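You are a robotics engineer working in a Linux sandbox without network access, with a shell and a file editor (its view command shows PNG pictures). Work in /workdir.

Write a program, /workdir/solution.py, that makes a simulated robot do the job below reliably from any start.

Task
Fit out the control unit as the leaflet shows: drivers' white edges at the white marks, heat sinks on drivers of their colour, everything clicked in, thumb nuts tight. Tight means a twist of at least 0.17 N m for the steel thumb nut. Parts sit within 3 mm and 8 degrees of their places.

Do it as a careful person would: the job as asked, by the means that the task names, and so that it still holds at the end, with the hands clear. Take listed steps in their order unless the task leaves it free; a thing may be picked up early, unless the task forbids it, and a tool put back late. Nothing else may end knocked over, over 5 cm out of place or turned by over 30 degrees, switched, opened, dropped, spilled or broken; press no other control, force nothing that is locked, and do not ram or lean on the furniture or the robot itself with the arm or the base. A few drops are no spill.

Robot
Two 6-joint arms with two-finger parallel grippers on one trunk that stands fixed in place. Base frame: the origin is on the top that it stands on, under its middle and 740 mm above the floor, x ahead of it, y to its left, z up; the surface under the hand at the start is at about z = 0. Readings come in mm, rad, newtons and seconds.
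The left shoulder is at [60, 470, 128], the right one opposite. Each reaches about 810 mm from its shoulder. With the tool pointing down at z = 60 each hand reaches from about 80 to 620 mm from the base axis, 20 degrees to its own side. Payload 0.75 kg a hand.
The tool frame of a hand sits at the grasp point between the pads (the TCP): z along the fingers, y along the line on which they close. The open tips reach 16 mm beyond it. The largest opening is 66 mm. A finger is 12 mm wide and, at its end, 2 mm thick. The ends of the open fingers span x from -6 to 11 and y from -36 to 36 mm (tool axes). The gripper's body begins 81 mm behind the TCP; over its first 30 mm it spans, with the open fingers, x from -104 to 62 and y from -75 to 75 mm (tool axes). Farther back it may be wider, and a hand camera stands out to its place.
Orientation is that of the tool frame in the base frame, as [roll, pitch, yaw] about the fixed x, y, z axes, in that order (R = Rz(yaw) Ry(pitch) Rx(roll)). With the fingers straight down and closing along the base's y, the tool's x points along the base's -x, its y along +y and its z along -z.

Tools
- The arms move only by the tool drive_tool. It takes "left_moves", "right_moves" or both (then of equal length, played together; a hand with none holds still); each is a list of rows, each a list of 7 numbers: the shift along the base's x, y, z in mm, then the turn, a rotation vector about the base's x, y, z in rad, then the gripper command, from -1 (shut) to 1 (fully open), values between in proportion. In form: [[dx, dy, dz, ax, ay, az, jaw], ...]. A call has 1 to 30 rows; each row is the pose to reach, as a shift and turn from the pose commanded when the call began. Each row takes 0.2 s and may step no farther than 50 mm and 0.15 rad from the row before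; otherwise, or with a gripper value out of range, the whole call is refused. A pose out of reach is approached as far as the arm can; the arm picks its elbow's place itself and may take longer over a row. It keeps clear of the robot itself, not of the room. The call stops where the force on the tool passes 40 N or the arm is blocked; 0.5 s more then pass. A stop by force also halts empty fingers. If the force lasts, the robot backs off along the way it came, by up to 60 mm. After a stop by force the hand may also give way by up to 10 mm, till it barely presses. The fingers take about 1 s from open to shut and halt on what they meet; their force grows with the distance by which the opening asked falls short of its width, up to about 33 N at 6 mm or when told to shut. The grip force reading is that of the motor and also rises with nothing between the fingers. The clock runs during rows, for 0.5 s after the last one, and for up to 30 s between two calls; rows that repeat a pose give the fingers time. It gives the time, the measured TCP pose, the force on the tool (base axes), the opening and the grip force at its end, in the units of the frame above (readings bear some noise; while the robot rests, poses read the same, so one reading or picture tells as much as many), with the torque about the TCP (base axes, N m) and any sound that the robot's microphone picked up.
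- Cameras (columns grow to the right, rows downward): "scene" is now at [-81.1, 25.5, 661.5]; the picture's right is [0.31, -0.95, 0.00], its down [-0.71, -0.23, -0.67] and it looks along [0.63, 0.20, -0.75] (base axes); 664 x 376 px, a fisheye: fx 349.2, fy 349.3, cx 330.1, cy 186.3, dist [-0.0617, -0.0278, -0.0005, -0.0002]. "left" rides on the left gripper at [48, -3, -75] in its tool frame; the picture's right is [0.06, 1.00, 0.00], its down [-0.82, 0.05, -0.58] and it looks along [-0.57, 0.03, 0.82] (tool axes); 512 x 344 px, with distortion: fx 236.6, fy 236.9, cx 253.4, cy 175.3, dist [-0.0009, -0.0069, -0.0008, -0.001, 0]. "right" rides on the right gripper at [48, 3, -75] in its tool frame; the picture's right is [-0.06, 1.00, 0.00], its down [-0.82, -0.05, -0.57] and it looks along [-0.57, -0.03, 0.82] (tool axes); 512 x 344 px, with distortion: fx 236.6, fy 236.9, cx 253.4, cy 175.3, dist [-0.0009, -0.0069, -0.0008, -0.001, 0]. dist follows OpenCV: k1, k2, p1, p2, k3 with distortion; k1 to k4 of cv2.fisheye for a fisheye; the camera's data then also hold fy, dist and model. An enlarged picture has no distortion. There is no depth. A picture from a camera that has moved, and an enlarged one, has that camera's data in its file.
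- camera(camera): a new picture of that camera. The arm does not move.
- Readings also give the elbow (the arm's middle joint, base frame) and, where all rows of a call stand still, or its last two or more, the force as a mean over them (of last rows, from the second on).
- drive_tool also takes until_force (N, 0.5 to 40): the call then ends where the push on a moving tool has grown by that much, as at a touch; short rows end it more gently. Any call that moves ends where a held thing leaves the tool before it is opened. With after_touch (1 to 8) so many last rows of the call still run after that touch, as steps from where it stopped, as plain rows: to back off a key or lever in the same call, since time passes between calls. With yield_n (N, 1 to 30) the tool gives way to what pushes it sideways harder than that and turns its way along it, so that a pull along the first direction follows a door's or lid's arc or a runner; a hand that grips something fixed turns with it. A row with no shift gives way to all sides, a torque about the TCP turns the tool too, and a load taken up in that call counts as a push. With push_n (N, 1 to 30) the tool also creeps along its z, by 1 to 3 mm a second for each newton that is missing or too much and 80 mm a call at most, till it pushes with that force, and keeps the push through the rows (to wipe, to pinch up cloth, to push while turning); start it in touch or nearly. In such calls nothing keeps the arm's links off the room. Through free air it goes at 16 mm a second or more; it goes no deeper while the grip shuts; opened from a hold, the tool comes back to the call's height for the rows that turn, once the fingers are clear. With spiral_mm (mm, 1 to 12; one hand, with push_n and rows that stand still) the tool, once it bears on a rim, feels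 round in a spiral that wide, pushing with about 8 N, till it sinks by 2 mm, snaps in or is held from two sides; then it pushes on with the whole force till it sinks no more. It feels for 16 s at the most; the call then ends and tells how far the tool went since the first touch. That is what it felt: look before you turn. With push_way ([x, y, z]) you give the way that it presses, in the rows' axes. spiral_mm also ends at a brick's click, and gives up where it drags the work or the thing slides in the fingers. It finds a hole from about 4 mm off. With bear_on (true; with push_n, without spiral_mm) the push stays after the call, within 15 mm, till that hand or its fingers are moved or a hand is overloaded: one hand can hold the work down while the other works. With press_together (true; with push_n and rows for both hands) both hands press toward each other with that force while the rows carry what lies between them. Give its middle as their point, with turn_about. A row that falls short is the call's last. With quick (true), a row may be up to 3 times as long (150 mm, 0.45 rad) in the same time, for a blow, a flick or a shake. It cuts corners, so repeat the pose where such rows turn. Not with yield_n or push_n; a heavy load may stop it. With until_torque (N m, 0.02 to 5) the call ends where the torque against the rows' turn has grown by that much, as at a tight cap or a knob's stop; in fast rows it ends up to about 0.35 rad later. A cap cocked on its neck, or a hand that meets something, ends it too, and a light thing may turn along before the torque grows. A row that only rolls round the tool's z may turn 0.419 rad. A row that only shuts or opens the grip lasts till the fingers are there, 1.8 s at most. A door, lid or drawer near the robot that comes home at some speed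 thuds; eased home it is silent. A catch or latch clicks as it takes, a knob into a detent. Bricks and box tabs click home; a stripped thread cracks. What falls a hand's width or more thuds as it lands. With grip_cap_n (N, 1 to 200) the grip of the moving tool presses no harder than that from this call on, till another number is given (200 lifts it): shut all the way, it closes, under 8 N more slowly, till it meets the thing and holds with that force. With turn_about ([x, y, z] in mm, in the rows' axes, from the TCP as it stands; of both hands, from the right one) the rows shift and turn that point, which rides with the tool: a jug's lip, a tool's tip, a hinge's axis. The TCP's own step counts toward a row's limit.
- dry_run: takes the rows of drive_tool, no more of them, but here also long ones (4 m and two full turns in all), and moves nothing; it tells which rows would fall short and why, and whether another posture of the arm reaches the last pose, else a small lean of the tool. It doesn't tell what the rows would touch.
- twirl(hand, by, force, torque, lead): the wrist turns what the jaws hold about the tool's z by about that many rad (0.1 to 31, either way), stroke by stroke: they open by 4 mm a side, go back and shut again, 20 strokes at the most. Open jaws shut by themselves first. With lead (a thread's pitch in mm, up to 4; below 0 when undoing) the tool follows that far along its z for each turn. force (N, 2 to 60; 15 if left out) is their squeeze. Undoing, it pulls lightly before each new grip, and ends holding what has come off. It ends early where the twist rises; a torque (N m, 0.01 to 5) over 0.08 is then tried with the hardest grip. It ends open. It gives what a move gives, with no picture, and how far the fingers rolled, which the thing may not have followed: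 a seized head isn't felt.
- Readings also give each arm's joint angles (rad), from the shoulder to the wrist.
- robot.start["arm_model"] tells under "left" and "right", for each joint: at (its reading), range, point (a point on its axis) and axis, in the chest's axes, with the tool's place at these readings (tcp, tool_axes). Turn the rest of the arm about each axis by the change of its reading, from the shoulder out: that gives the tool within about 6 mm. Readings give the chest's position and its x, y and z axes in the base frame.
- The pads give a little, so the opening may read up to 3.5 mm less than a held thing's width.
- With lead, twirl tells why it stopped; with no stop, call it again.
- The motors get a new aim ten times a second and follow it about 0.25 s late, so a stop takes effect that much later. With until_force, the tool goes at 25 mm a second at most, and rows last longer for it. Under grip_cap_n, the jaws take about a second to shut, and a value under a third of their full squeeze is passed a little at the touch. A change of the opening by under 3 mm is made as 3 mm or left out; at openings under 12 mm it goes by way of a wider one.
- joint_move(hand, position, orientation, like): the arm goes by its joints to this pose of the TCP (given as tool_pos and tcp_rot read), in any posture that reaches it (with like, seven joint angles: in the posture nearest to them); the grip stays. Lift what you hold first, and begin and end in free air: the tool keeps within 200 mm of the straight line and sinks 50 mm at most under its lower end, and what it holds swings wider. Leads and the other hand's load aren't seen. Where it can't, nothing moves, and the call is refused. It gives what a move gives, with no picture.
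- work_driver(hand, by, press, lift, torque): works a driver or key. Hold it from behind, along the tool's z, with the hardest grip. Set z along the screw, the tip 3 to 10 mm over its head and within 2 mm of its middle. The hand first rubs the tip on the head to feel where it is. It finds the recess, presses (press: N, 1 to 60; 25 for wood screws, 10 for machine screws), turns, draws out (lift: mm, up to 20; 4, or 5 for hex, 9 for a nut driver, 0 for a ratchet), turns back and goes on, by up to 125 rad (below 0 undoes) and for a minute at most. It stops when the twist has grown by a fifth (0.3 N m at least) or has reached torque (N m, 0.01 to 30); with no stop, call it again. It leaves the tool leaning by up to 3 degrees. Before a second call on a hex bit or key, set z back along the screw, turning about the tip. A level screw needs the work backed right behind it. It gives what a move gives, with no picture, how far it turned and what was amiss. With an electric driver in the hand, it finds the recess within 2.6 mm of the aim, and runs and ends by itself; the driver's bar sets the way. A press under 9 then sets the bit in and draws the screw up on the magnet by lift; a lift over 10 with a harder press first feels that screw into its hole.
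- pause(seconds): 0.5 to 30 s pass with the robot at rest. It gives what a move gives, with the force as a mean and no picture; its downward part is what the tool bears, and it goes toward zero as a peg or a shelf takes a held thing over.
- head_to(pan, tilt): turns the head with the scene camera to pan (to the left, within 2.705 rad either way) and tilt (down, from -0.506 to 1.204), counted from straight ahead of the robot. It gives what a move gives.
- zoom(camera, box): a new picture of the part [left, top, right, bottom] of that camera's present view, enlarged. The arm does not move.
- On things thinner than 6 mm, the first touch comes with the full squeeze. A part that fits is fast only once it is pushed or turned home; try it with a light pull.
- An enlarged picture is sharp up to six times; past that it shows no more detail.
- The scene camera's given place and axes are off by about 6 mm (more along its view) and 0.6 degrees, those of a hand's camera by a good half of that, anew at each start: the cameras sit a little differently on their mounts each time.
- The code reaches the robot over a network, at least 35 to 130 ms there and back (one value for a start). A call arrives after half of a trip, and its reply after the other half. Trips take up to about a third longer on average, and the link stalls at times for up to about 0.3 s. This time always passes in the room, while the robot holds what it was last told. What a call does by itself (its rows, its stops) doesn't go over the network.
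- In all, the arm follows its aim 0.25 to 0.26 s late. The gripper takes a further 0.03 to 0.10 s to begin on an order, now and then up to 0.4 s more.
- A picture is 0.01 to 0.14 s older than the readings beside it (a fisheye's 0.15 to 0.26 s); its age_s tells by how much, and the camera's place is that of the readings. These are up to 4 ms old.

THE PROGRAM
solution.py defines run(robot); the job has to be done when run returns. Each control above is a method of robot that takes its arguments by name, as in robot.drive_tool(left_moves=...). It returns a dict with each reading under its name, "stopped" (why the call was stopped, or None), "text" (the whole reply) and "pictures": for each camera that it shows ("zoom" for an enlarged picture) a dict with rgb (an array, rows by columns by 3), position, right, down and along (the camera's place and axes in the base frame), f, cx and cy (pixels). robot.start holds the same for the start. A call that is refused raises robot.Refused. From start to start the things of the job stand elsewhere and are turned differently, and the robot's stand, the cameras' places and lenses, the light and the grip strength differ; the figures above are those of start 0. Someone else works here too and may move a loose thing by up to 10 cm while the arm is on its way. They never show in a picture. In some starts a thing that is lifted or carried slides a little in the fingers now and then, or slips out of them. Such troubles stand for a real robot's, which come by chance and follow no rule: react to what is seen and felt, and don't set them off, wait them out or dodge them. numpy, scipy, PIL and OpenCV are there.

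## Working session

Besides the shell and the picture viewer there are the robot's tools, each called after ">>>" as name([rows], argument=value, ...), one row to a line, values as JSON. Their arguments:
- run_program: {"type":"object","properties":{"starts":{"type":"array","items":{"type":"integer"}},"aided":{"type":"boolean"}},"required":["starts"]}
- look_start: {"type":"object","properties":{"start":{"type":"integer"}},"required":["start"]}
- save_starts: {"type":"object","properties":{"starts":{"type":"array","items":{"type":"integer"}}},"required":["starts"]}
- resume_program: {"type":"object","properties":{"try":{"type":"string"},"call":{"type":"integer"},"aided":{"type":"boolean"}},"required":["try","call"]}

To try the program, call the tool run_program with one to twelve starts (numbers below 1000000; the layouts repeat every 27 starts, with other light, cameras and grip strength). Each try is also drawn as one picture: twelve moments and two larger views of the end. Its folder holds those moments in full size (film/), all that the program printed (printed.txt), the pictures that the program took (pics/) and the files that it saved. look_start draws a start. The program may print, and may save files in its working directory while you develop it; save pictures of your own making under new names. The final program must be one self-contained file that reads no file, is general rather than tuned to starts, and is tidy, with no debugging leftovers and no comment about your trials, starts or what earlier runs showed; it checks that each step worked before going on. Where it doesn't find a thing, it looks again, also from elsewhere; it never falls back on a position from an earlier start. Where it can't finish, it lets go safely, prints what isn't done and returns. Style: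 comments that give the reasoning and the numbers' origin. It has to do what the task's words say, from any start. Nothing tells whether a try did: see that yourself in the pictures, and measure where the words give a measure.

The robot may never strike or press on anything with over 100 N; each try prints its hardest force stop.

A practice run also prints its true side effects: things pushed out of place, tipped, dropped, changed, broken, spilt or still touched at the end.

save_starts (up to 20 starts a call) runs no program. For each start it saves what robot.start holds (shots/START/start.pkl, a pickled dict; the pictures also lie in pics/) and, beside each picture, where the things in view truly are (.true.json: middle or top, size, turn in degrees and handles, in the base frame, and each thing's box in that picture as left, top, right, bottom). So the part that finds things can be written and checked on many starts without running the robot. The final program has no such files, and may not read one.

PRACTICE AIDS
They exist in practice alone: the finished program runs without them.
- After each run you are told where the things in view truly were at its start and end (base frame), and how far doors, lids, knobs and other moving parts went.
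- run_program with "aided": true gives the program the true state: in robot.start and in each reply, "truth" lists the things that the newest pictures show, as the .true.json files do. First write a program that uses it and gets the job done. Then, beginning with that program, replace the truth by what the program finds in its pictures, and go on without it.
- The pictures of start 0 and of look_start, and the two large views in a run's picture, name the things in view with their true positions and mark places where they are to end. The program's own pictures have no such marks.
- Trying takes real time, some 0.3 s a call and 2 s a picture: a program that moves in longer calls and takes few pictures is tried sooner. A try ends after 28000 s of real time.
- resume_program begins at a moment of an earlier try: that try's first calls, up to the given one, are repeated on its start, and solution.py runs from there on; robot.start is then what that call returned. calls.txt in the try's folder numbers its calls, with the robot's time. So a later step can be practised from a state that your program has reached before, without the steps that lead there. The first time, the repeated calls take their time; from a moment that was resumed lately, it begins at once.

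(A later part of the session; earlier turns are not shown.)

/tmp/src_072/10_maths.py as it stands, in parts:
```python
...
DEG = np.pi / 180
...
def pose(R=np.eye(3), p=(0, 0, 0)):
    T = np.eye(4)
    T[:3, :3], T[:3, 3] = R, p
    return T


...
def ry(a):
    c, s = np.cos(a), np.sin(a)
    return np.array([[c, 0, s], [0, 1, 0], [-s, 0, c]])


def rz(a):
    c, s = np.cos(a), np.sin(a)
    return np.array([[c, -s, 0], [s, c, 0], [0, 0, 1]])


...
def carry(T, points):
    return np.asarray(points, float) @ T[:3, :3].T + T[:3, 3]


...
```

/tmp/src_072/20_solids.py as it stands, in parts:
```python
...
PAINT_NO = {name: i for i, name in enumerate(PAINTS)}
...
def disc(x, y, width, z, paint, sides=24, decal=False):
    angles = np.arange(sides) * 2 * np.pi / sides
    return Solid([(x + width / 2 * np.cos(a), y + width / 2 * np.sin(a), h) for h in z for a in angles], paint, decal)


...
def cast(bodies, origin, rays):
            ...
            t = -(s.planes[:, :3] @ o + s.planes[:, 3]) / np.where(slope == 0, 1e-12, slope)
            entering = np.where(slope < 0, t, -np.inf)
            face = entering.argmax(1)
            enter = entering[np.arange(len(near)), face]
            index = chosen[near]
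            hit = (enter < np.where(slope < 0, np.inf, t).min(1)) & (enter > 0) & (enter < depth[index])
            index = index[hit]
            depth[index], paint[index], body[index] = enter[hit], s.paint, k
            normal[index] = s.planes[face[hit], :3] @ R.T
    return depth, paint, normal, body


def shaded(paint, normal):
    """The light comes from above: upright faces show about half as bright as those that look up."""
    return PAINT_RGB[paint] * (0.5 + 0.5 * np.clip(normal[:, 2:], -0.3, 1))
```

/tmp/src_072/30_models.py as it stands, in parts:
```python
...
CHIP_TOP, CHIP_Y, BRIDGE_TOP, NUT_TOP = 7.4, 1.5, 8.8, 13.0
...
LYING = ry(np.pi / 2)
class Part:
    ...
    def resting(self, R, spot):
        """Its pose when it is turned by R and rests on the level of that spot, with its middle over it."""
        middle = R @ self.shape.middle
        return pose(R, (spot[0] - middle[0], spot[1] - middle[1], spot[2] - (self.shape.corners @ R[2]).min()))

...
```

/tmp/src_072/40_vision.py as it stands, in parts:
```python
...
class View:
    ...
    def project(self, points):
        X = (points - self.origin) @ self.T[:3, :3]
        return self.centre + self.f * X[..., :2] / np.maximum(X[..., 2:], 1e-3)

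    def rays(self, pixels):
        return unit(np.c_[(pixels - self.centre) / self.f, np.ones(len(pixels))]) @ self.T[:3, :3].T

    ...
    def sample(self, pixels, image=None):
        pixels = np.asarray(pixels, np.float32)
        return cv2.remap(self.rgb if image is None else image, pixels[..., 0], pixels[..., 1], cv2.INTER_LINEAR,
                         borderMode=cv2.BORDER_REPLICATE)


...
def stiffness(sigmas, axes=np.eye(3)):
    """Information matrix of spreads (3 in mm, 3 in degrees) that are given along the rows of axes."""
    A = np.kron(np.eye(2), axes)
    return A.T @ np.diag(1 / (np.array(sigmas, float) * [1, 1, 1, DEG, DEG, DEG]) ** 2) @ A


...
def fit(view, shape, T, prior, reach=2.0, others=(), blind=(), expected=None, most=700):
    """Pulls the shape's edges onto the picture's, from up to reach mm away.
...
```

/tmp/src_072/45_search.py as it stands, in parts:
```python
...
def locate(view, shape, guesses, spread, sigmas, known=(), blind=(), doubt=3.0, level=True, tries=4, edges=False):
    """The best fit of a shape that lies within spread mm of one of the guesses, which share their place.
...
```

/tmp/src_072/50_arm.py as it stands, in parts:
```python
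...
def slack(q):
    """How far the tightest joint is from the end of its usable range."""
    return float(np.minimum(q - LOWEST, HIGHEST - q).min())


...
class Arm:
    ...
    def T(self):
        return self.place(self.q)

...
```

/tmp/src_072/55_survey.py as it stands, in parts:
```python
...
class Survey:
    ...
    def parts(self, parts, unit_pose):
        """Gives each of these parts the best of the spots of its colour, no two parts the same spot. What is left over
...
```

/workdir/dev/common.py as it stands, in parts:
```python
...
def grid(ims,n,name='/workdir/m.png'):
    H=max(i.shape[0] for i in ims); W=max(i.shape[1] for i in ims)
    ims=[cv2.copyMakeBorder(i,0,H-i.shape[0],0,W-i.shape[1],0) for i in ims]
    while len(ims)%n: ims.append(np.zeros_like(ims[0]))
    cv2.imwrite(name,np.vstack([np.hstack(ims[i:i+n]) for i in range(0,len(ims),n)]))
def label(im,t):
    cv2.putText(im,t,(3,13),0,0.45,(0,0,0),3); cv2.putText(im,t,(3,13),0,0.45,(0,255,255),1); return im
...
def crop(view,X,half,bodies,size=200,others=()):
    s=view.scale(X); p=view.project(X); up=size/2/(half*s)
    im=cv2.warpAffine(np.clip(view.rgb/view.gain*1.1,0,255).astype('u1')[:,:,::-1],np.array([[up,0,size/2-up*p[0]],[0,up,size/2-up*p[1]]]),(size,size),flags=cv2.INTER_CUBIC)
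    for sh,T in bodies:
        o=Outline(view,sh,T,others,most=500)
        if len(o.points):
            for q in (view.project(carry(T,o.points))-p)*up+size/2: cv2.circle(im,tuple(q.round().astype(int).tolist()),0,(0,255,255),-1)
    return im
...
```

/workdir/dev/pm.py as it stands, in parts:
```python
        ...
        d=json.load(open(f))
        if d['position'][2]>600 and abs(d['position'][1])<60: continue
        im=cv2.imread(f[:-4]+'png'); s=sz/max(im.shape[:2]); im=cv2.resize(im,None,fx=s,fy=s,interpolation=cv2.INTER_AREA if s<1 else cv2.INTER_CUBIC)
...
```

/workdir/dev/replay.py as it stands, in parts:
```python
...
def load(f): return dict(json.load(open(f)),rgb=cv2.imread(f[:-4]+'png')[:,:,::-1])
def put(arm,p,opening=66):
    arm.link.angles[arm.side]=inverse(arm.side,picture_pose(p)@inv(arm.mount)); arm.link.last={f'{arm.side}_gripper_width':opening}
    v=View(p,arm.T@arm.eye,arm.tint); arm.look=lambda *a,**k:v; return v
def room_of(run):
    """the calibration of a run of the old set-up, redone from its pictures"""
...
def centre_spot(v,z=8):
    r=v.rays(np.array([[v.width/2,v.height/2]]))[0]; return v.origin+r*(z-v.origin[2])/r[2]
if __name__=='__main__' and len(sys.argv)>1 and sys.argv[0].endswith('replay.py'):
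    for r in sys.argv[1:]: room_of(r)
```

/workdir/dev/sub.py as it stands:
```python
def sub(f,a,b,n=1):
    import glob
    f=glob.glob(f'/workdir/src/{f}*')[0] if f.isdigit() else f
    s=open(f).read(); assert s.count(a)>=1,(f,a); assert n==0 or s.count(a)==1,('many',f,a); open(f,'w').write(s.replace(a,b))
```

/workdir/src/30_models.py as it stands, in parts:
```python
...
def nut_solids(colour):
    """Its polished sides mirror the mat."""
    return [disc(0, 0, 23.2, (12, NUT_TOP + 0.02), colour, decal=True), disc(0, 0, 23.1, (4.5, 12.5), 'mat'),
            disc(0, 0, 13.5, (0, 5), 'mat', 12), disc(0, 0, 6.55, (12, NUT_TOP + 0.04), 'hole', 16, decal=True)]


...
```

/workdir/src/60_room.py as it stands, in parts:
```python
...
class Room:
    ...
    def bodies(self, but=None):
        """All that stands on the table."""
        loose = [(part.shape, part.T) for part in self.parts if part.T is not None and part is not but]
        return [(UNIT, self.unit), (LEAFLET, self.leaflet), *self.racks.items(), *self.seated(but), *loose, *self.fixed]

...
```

View /workdir/m.png

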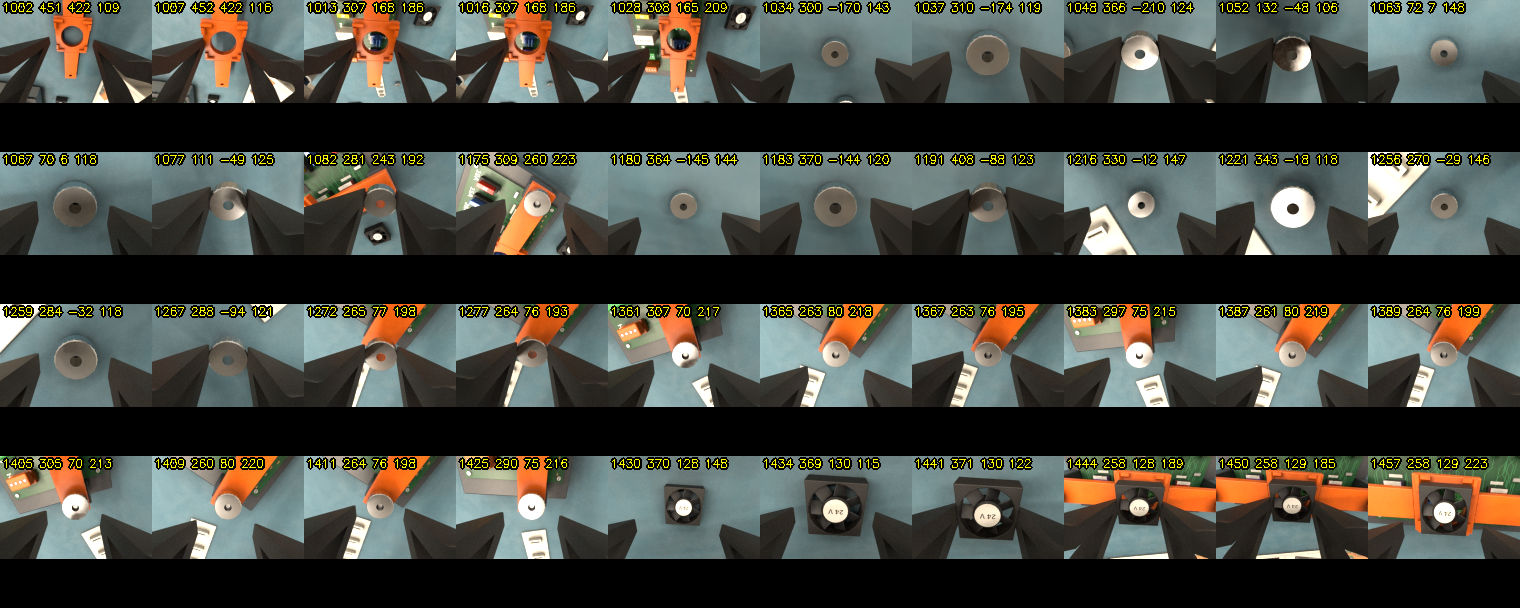

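```bash
cd /workdir; python3 - <<'EOF'
exec(open('dev/sub.py').read())
sub('20', """            normal[index] = s.planes[face[hit], :3] @ R.T
""", """            normal[index] = s.planes[face[hit], :3] @ R.T
    # A solid with the mat's paint is polished steel: it shows the mat only where it mirrors the rays downward.
    mirror = np.flatnonzero((body >= 0) & (paint == PAINT_NO['mat']))
    rise = rays[mirror, 2] - 2 * (rays[mirror] * normal[mirror]).sum(1) * normal[mirror, 2]
    paint[mirror[rise > 0]] = PAINT_NO['steel']
""")
sub('30', """            disc(0, 0, 13.5, (0, 5), 'mat', 12), disc(0, 0, 6.55, (12, NUT_TOP + 0.04), 'hole', 16, decal=True)]""",
"""            disc(0, 0, 13.5, (0, 5), 'mat'), disc(0, 0, 6.55, (-0.04, NUT_TOP + 0.04), 'hole', 16, decal=True)]""")
EOF
sed -n 32,51p src/20_solids.py
cat > dev/t43.py <<'EOF'
exec(open('dev/replay.py').read())
CASES={'072_start21':[(k,'inv',0) for k in(1175,1179,1209,1212,1237,1270)]+[(k,'up',0) for k in(1043,1046)],
'072_start108':[(k,'rim',0) for k in(1031,1035,1064,1069,1274,1278,1309,1314)]+[(k,'up',a) for k,a in((925,0),(929,0),(1092,1),(1097,1),(1126,0))],
'072_start23':[(k,'up',a) for k,a in((1034,1),(1037,1),(1063,0),(1180,1),(1216,0),(1221,0))]}
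if __name__=='__main__' and sys.argv[0].endswith('t43.py'):
  ims=[]
  for run,cs in CASES.items():
    room,P=room_of(run); part=room.parts[15]
    for k,what,a in cs:
        arm=room.arms[a]; v=put(arm,load(P[k])); spot=centre_spot(v)*[1,1,0]; out=[]; fits=[]
        for name,Rs in (('up',[np.eye(3)]),('inv',[ry(np.pi)]),('rim',[rz(y*DEG)@LYING for y in range(0,360,15)]),('tilt',[rz(y*DEG)@ry(43*DEG) for y in range(0,360,15)])):
            sig=[4,4,1.5,.1,.1,10]
            f=locate(v,part.shape,[part.resting(R,spot) for R in Rs],25,sig,[],arm.bodies(),tries=4)
            for _ in range(2): f.T=fit(v,part.shape,f.T,stiffness(sig,f.T[:3,:3]),1.0,arm.bodies(),arm.bodies()).T
            s=fit(v,part.shape,f.T,stiffness([.1]*6),.1,arm.bodies(),arm.bodies())
            out.append(f'{name} {s.score:.2f} {f.share:5.2f} {s.count:3d} z{carry(f.T,part.shape.corners)[:,2].min():4.1f}')
            if name==what: ims.append(label(crop(v,carry(f.T,part.shape.middle),20,[(part.shape,f.T)],210),str(k)))
        print(run[9:],k,what,' | '.join(out))
  grid(ims,7)
EOF
python3 dev/t43.py
```

```text
    def moved(self, T):
        return Solid(carry(T, self.points), list(PAINTS)[self.paint], self.decal)


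def box(x, y, z, paint, bevel=0.0, decal=False):
    """x, y, z: (low, high), or one number for a width centred on 0."""
    spans = np.array([s if np.ndim(s) else (-s / 2, s / 2) for s in (x, y, z)], float)
    middle, half = spans.mean(1), np.abs(spans[:, 1] - spans[:, 0]) / 2
    halves = [half - bevel * (1 - axis) for axis in np.eye(3)] if bevel else [half]
    return Solid([middle + h * s for h in halves for s in itertools.product((-1, 1), repeat=3)], paint, decal)


def about(middle, width):
    return middle - width / 2, middle + width / 2


def disc(x, y, width, z, paint, sides=24, decal=False):
    angles = np.arange(sides) * 2 * np.pi / sides
    return Solid([(x + width / 2 * np.cos(a), y + width / 2 * np.sin(a), h) for h in z for a in angles], paint, decal)

21 1175 inv up 0.70  0.50 277 z-0.8 | inv 0.64  0.43 266 z 2.1 | rim 0.36  0.38 277 z-0.3 | tilt 0.69  0.51 281 z-3.7
21 1179 inv up 0.56  0.45 282 z-1.4 | inv 0.55  0.39 323 z 4.4 | rim 0.32  0.35 276 z-2.6 | tilt 0.48  0.40 267 z-3.7
21 1209 inv up 0.72  0.57 276 z-1.1 | inv 0.75  0.55 256 z 4.2 | rim 0.30  0.42 280 z 2.6 | tilt 0.66  0.57 280 z-1.8
21 1212 inv up 0.58  0.57 281 z-0.7 | inv 0.48  0.52 319 z 1.0 | rim 0.31  0.48 276 z-1.5 | tilt 0.47  0.51 269 z-1.9
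21 1237 inv up 0.57  0.58 284 z-1.0 | inv 0.59  0.53 316 z 4.2 | rim 0.30  0.48 281 z-2.0 | tilt 0.48  0.52 282 z-1.9
21 1270 inv up 0.71  0.58 283 z-1.3 | inv 0.76  0.54 255 z 4.0 | rim 0.31  0.42 281 z 1.1 | tilt 0.67  0.58 282 z-2.7
21 1043 up up 0.79  0.59 280 z 2.8 | inv 0.51  0.52 252 z 4.4 | rim 0.31  0.50 276 z-1.0 | tilt 0.70  0.59 285 z 0.5
21 1046 up up 0.66  0.58 282 z 3.5 | inv 0.38  0.50 334 z 4.9 | rim 0.27  0.52 284 z 0.2 | tilt 0.45  0.60 265 z-1.3
108 1031 rim up 0.30 -0.04 283 z 0.5 | inv 0.30 -0.01 271 z 0.8 | rim 0.43  0.46 201 z 0.5 | tilt 0.31  0.23 288 z-0.5
108 1035 rim up 0.24  0.05 304 z-0.7 | inv 0.28  0.01 409 z 2.5 | rim 0.55  0.04 207 z 1.0 | tilt 0.22  0.04 159 z 0.1
108 1064 rim up 0.31  0.02 309 z 1.6 | inv 0.29  0.02 273 z 0.2 | rim 0.47  0.29 203 z 0.2 | tilt 0.49  0.25 284 z 3.9
108 1069 rim up 0.35 -0.10 280 z 0.2 | inv 0.36 -0.06 250 z 0.8 | rim 0.24  0.17 197 z 0.8 | tilt 0.32  0.09 293 z-0.9
108 1274 rim up 0.20 -0.05 286 z 0.2 | inv 0.26 -0.02 274 z 1.8 | rim 0.52  0.46 202 z-6.6 | tilt 0.32  0.23 287 z-0.5
108 1278 rim up 0.23  0.07 304 z-1.2 | inv 0.23  0.01 409 z 1.2 | rim 0.56  0.06 210 z 0.8 | tilt 0.22  0.06 202 z-1.4
108 1309 rim up 0.35  0.01 303 z-0.5 | inv 0.29 -0.01 260 z 1.7 | rim 0.49  0.29 203 z-0.2 | tilt 0.46  0.26 282 z-3.2
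108 1314 rim up 0.36 -0.11 271 z 0.4 | inv 0.38 -0.05 270 z 0.4 | rim 0.43  0.18 205 z 0.2 | tilt 0.34  0.10 287 z-0.8
108 925 up up 0.75  0.57 268 z 1.9 | inv 0.41  0.49 259 z-1.6 | rim 0.28  0.37 275 z-1.6 | tilt 0.61  0.55 285 z 0.8
108 929 up up 0.61  0.57 283 z 2.3 | inv 0.47  0.48 333 z 7.5 | rim 0.25  0.45 275 z-0.3 | tilt 0.51  0.56 282 z-0.3
108 1092 up up 0.72  0.55 320 z 3.2 | inv 0.44  0.41 328 z 5.0 | rim 0.32  0.32 293 z 1.7 | tilt 0.34  0.48 282 z-0.8
108 1097 up up 0.71  0.48 272 z 0.7 | inv 0.41  0.32 388 z 6.8 | rim 0.22  0.19 198 z 1.0 | tilt 0.30  0.32 232 z 0.4
108 1126 up up 0.64  0.59 281 z 2.5 | inv 0.39  0.50 334 z 4.5 | rim 0.24  0.55 277 z 1.1 | tilt 0.43  0.55 272 z 0.1
23 1034 up up 0.74  0.59 281 z 3.7 | inv 0.37  0.52 250 z 3.5 | rim 0.33  0.52 289 z-1.9 | tilt 0.66  0.60 278 z-0.5
23 1037 up up 0.65  0.62 271 z 4.2 | inv 0.38  0.53 312 z 5.0 | rim 0.26  0.53 282 z-1.1 | tilt 0.45  0.62 278 z 0.8
23 1063 up up 0.73  0.47 269 z 2.5 | inv 0.41  0.41 259 z 0.3 | rim 0.31  0.32 282 z 0.3 | tilt 0.61  0.45 285 z 1.8
23 1180 up up 0.78  0.60 287 z 4.2 | inv 0.48  0.55 249 z 4.6 | rim 0.29  0.55 285 z-1.3 | tilt 0.70  0.60 281 z 1.5
23 1216 up up 0.69  0.65 281 z 2.7 | inv 0.58  0.58 258 z 5.6 | rim 0.30  0.37 283 z-1.2 | tilt 0.71  0.63 286 z 2.3
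23 1221 up up 0.71  0.40 280 z 0.5 | inv 0.47  0.35 316 z 5.5 | rim 0.20  0.38 271 z 0.9 | tilt 0.57  0.43 281 z-0.2
```

View /workdir/m.png

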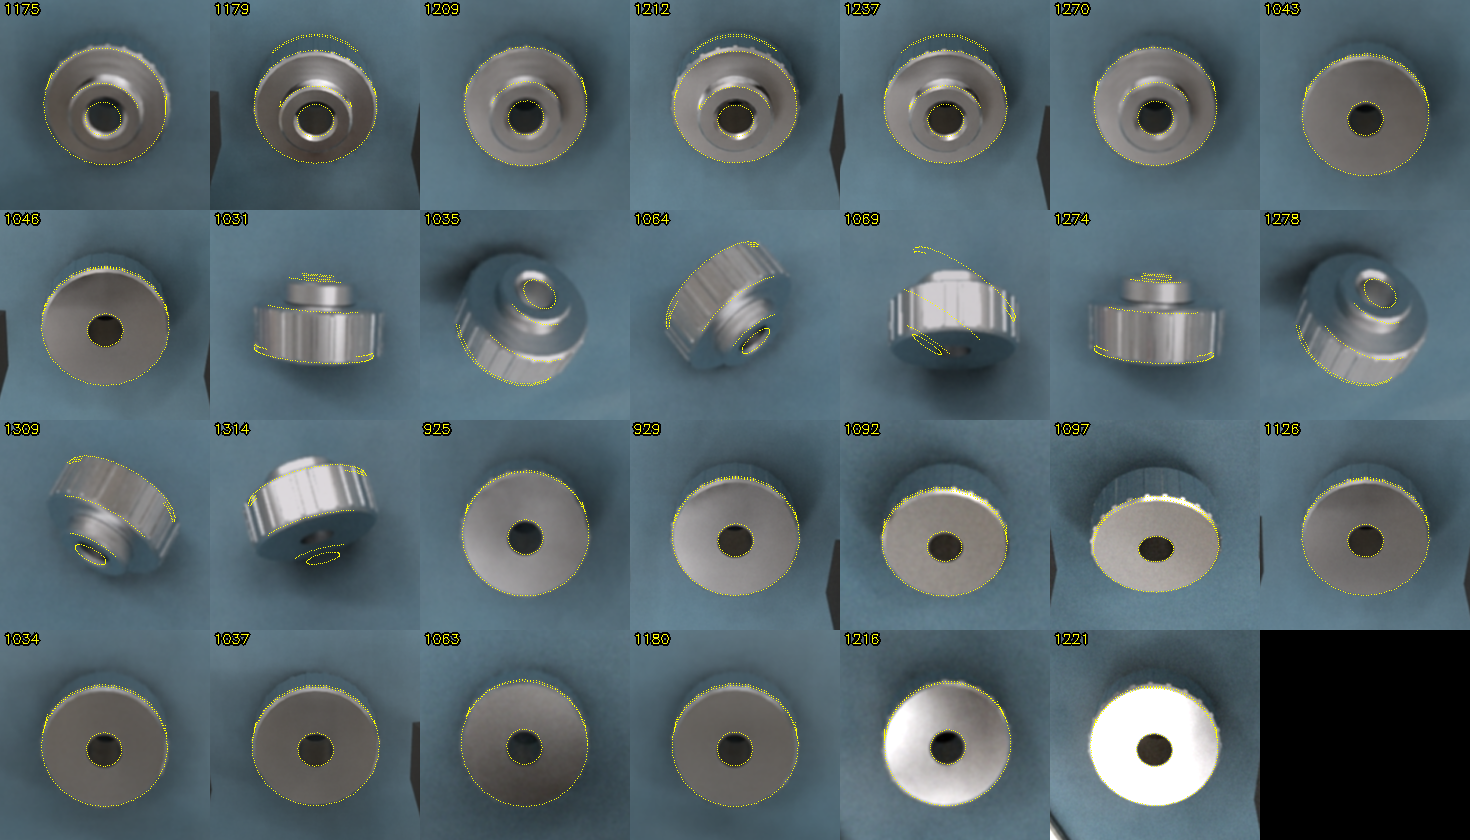

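```bash
cd /workdir; python3 - <<'EOF'
exec(open('dev/sub.py').read())
sub('30', """            disc(0, 0, 13.5, (0, 5), 'mat'), disc(0, 0, 6.55, (-0.04, NUT_TOP + 0.04), 'hole', 16, decal=True)]""",
"""            disc(0, 0, 22, (12, NUT_TOP + 0.03), 'mat', decal=True), disc(0, 0, 13.5, (0, 5), 'mat'),
            disc(0, 0, 6.55, (-0.04, NUT_TOP + 0.04), 'hole', 16, decal=True)]""")
EOF
cat > dev/t44.py <<'EOF'
exec(open('dev/replay.py').read())
def log(*a): pass
def rough(view,T):
    r=np.arange(4.2,9.6,.3); a=np.arange(24)*np.pi/12
    P=np.stack([np.outer(np.cos(a),r),np.outer(np.sin(a),r),np.full((24,len(r)),NUT_TOP)],-1)
    g=np.log(np.mean([view.sample(view.project(carry(T@pose(rz(t)),P))).mean(2) for t in(-.08,0,.08)],0)+10)
    d=np.abs(g[:,:-4]-2*g[:,2:-2]+g[:,4:]).max(1); return np.percentile(d,[25,50,75])
for s in sys.argv[1:]:
    run=f'072_start{s}'; room,P=room_of(run); part=room.parts[15]; ks=[k for k in sorted(P) if 650<k<1520]; out=[]
    for k in ks:
        p=load(P[k])
        if p['position'][2]>160: continue
        best=None
        for arm in room.arms:
            v=put(arm,p); spot=centre_spot(v)*[1,1,0]
            if slack(arm.q)<-.05: continue
            h=v.rgb[v.height//2-25:v.height//2+25,v.width//2-25:v.width//2+25].reshape(-1,3)
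            if np.median(np.ptp(h,axis=1)/h.mean(1))>.45: continue
            sig=[4,4,1.5,.1,.1,10]; f=locate(v,part.shape,[part.resting(np.eye(3),spot)],12,sig,[],[],tries=1)
            f.T=fit(v,part.shape,f.T,stiffness(sig),1.0).T; f.score=fit(v,part.shape,f.T,stiffness([.1]*6),.1).score
            if f.score>.5 and f.share>.2 and f.T[2,3]<7 and(best is None or f.score>best[0]): best=f.score,rough(v,f.T)
        if best: out.append(f'{k}:{best[1][0]:.2f}/{best[1][1]:.2f}/{best[1][2]:.2f}')
    print(s,' '.join(out),flush=True)
EOF
export OMP_NUM_THREADS=1 OPENBLAS_NUM_THREADS=1; (python3 dev/t44.py 21 23 20 22 24 25 & python3 dev/t44.py 108 127 26 119 143; wait); python3 dev/t43.py | grep " rim up"
```

```text
108 894:0.02/0.03/0.04 898:0.03/0.03/0.04 909:0.04/0.05/0.05 925:0.01/0.01/0.02 929:0.01/0.02/0.02 1092:0.02/0.02/0.03 1097:0.03/0.03/0.03 1099:0.02/0.03/0.04 1122:0.01/0.01/0.02 1126:0.02/0.02/0.02
21 931:0.01/0.01/0.02 935:0.01/0.02/0.02 949:0.01/0.02/0.02 966:0.01/0.01/0.01 970:0.01/0.01/0.01 1007:0.01/0.02/0.02 1011:0.02/0.02/0.02 1043:0.01/0.01/0.01 1046:0.01/0.01/0.02 1175:0.33/0.51/0.67 1179:0.48/0.85/0.96 1201:0.42/0.74/1.09 1209:0.24/0.38/0.62 1212:0.33/0.54/0.86 1226:0.67/0.94/1.20 1234:0.17/0.33/0.58 1237:0.30/0.57/0.88 1270:0.21/0.33/0.54 1273:0.40/0.60/0.84 1302:0.38/0.75/0.99 1310:0.17/0.38/0.62 1313:0.31/0.55/0.82
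23 1034:0.01/0.01/0.01 1037:0.01/0.01/0.01 1063:0.02/0.03/0.03 1067:0.04/0.04/0.05 1180:0.01/0.01/0.01 1183:0.01/0.01/0.02 1216:0.02/0.02/0.03 1221:0.01/0.01/0.02 1256:0.02/0.03/0.03 1259:0.03/0.04/0.05 1441:0.02/0.02/0.46
127 979:0.01/0.01/0.01 983:0.01/0.02/0.02 1102:0.01/0.01/0.02 1105:0.01/0.02/0.03 1146:0.00/0.00/0.00 1149:0.00/0.01/0.01 1195:0.00/0.01/0.01 1199:0.01/0.01/0.01 1248:0.00/0.00/0.01 1251:0.00/0.01/0.01 1493:0.01/0.02/0.30
26 773:0.01/0.01/0.02 776:0.01/0.02/0.02 789:0.02/0.02/0.02 801:0.01/0.01/0.01 805:0.01/0.01/0.01 913:0.01/0.01/0.02 916:0.01/0.02/0.02 1031:0.01/0.01/0.44
20 966:0.01/0.02/0.02 969:0.02/0.02/0.03 991:0.02/0.02/0.03 994:0.02/0.03/0.04 1123:0.01/0.02/0.02 1126:0.02/0.02/0.03 1260:0.01/0.02/0.36
119 916:0.02/0.02/0.03 919:0.02/0.03/0.03 1049:0.02/0.02/0.02 1052:0.02/0.02/0.03 1065:0.01/0.03/0.06 1086:0.01/0.02/0.02 1089:0.02/0.02/0.03 1217:0.01/0.02/0.30
22 758:0.02/0.02/0.02 761:0.02/0.02/0.03 783:0.01/0.01/0.02 788:0.02/0.02/0.02 888:0.02/0.02/0.02 891:0.02/0.02/0.02 1007:0.01/0.01/0.29
143 1075:0.01/0.02/0.02 1078:0.01/0.02/0.02 1184:0.01/0.01/0.02 1187:0.02/0.02/0.03 1209:0.01/0.01/0.01 1212:0.01/0.01/0.02 1319:0.01/0.02/0.31
24 878:0.02/0.02/0.02 882:0.02/0.02/0.03 908:0.01/0.01/0.04 911:0.02/0.03/0.05 1015:0.02/0.02/0.03 1018:0.02/0.03/0.03 1135:0.01/0.01/0.34
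25 963:0.01/0.02/0.02 966:0.01/0.02/0.02 989:0.01/0.02/0.02 993:0.02/0.03/0.03 1131:0.01/0.01/0.01 1134:0.02/0.02/0.02 1245:0.01/0.02/0.35
108 1031 rim up 0.28 -0.03 278 z-3.6 | inv 0.30 -0.00 271 z 0.4 | rim 0.43  0.45 201 z 0.6 | tilt 0.29  0.10 319 z-1.4
108 1035 rim up 0.24  0.04 403 z-0.3 | inv 0.28 -0.01 409 z 2.3 | rim 0.55  0.04 207 z 1.0 | tilt 0.27  0.04 162 z-0.2
108 1064 rim up 0.31  0.02 309 z 1.6 | inv 0.29  0.01 257 z 0.3 | rim 0.47  0.29 203 z 0.2 | tilt 0.27  0.11 330 z-1.0
108 1069 rim up 0.35 -0.10 281 z 0.3 | inv 0.37 -0.06 250 z 0.8 | rim 0.55  0.28 310 z 2.3 | tilt 0.19  0.09 336 z-1.7
108 1274 rim up 0.19 -0.06 287 z 0.5 | inv 0.26 -0.01 274 z 1.8 | rim 0.52  0.46 202 z-6.7 | tilt 0.29  0.08 313 z-0.8
108 1278 rim up 0.22  0.07 401 z-0.4 | inv 0.26  0.01 407 z 1.7 | rim 0.56  0.06 210 z 0.8 | tilt 0.23  0.06 393 z 2.8
108 1309 rim up 0.35  0.01 303 z-0.5 | inv 0.29  0.00 260 z 1.6 | rim 0.49  0.29 203 z-0.2 | tilt 0.11  0.16 319 z 0.3
108 1314 rim up 0.36 -0.11 277 z 0.4 | inv 0.27 -0.05 259 z 0.3 | rim 0.54  0.30 302 z 2.6 | tilt 0.13  0.12 319 z-0.1
```

```bash
cd /workdir && ls src dev && wc -l src/* && cat src/90_job.py
```

```text
dev:
an1.py
an2.py
an3.py
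an4.py
an5.py
an6.py
base0.py
cal.pkl
cal1.py
cal2.py
cal3.pkl
cal3.py
cal4.py
cal5.py
cal6.py
common.py
final.py
finger.pkl
finger3.pkl
geo_blk.py
geo_brg.py
geo_drv2.py
geo_finger.py
geo_finger2.py
geo_finger3.py
geo_finger4.py
geo_hand.py
geo_leaf.py
geo_nut.py
geo_parts.py
geo_unit.py
geo_unit2.py
geo_unit3.py
harness.py
head.txt
ins.py
kin0.py
mkstate.py
mont.py
mv.py
ortho.py
plot.py
pm.py
reach.py
replay.py
stats.py
sub.py
t1.py
t10.py
t11.py
t12.py
t13.py
t14.py
t15.py
t16.py
t17.py
t18.py
t19.py
t2.py
t20.py
t21.py
t22.py
t23.py
t24.py
t25.py
t26.py
t27.py
t28.py
t29.py
t3.py
t30.py
t31.py
t32.py
t33.py
t34.py
t35.py
t36.py
t37.py
t38.py
t39.py
t4.py
t40.py
t41.py
t42.py
t43.py
t44.py
t5.py
t6.py
t7.py
t8.py
t9.py
u_dims.pkl
u_init.pkl
x_all.py
x_brg.py
x_data.py
x_drv.py
x_fric.py
x_jam.py
x_kick.py
x_last.py
x_nut.py
x_peak.py
x_read.py
x_rock.py
x_rock2.py
x_sag.py
x_scan.py
x_self.py
x_seq.py
x_setup.py
x_side.py
x_slide.py
x_spi.py
x_stick.py
x_survey.py
x_twist.py
x_unf.py
x_unf2.py
x_wedge.py

src:
10_maths.py
20_solids.py
30_models.py
40_vision.py
45_search.py
50_arm.py
55_survey.py
60_room.py
65_grasps.py
70_skills.py
90_job.py
    89 src/10_maths.py
   123 src/20_solids.py
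   211 src/30_models.py
   174 src/40_vision.py
   150 src/45_search.py
   433 src/50_arm.py
   158 src/55_survey.py
   226 src/60_room.py
   189 src/65_grasps.py
   697 src/70_skills.py
   119 src/90_job.py
  2569 total

# ------------------------------------------------------------------ the job

class Job(Worker):
    def best_fittings(self, part):
        """Under a tilted hand, the flat blades of a fuse or a relay wedge. So that is only tried when detours have not helped."""
        fittings = self.fittings(part)
        margin = 1.5 + 3 * max(part.detours - 1, 0) if part.kind in ('fuse', 'relay') else np.inf
        return [option for option in fittings if option.cost < fittings[0].cost + margin]

    def plan(self, part):
        """A route to the part's seat, or else a detour that begins with its first entry, or None."""
        fittings = self.best_fittings(part)
        return self.route(part, self.takings(part, part.T), fittings) or self.detour(part, self.takings(part, part.T, np.inf), fittings)

    def fetch(self, part):
        """Takes the part up, and passes it on if it has to be turned."""
        plan = None if part.T is None else self.plan(part)
        if plan is None:
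            if part.T is None or not self.inspect(part, carry(part.T, part.shape.middle)):
                self.search(part)
            plan = self.plan(part)
        for dearer in (4, 8, 20, 20):
            if plan is None:
                raise Trouble(f'no hand can take the {part.name} where it lies')
            log('PLAN', part.name, len(plan), plan[0].arm.side, plan[0].grasp.axis, plan[0].grasp.cost, plan[0].cost, plan[-1].arm.side, plan[-1].grasp.cost, plan[-1].cost)
            if part.kind == 'nut' and len(plan) == 3:
                self.prepare_rolls(plan[2])
            if self.approach(plan[0], part, dearer):
                break
            plan = self.plan(part)
        else:
            raise Trouble(f'the {part.name} looks different from each side')
        self.take(plan[0], part)
        if len(plan) == 2:
            self.put_aside(plan[0].arm)
        elif plan[1] is not None:
            self.hand_over(plan[0].arm, plan[1], plan[2])

    def put_aside(self, arm):
        """Lays the held part down where it can be taken better."""
        part = arm.held
        held = Option(0, arm, arm.grasp._replace(T=inv(arm.grip)), arm.T @ arm.grip, arm.opening)
        detour = self.detour(part, [held], self.best_fittings(part))
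        if detour is None:
            raise Trouble(f'there is no room to lay the {part.name} down')
        log('ASIDE', part.name, detour[1].T[:3, 3])
        self.lay_down(detour[1])

    def deliver(self, arm):
        """Fits the held part if the way it is held allows that."""
        part = arm.held
        fittings = [option for option in self.fittings(part) if option.arm is arm and option.grasp.number == arm.grasp.number
                    and self.still_fits(arm, inv(self.unit) @ option.T)]
        if not fittings:
            return self.put_aside(arm)
        seat = inv(self.unit) @ fittings[0].T
        # How it sits along the pads is the least sure, so after a refusal it is tried a little to one side and the other.
        self.line_up(arm, seat @ shift(*np.eye(3)[1 - arm.grasp.axis] * (0, 1.2, -1.2)[part.refusals % 3]))
        {'bridge': self.set_on_studs, 'nut': self.screw_on}.get(part.kind, self.click_in)(fittings[0], seat)

    def back_off(self):
        """After a mishap, takes both hands away from whatever they may be touching."""
        for arm in sorted(self.arms, key=lambda arm: arm.held is not None):
            arm.unfold()
            arm.relax()
            if arm.T[2, 3] < 230:
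                arm.withdraw(UP if arm.held else -arm.T[:3, 2], 30)
            arm.rested()

    def install(self, part):
        mishap = None
        for _ in range(24):
            try:
                if mishap:
                    self.back_off()
                    if isinstance(mishap, Lost) or (part.T is None and not part.seated and not self.holder(part)):
                        self.survey()
                    mishap = None
                if part.seated:
                    self.return_to(part)
                elif not self.holder(part):
                    self.fetch(part)
                if self.holder(part):
                    self.deliver(self.holder(part))
            except Trouble as trouble:
                log('TROUBLE', trouble)
                print(f'Amiss: {trouble}.')
                mishap = trouble
            if part.fitted:
                return
        raise mishap or Trouble(f'the {part.name} cannot be brought to its place')

    def clear_hands(self):
        """Lays down whatever is still held, and draws both hands away from the work."""
        for _ in range(3):
            try:
                self.back_off()
                for arm in self.arms:
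                    if arm.held:
                        self.put_aside(arm)
                    self.park(arm)
                return
            except Trouble as trouble:
                print(f'While clearing the hands: {trouble}')


def run(robot):
    job = Job(robot)
    try:
        job.set_up()
        for part in job.parts:
            job.install(part)
    except Trouble as trouble:
        print(f'Giving up: {trouble}')
    if job.leaflet is not None:
        job.clear_hands()
    missing = [part.name for part in job.parts if not part.fitted]
    print('Not fitted: ' + ', '.join(missing) if missing else 'The control unit is fitted out.')
```

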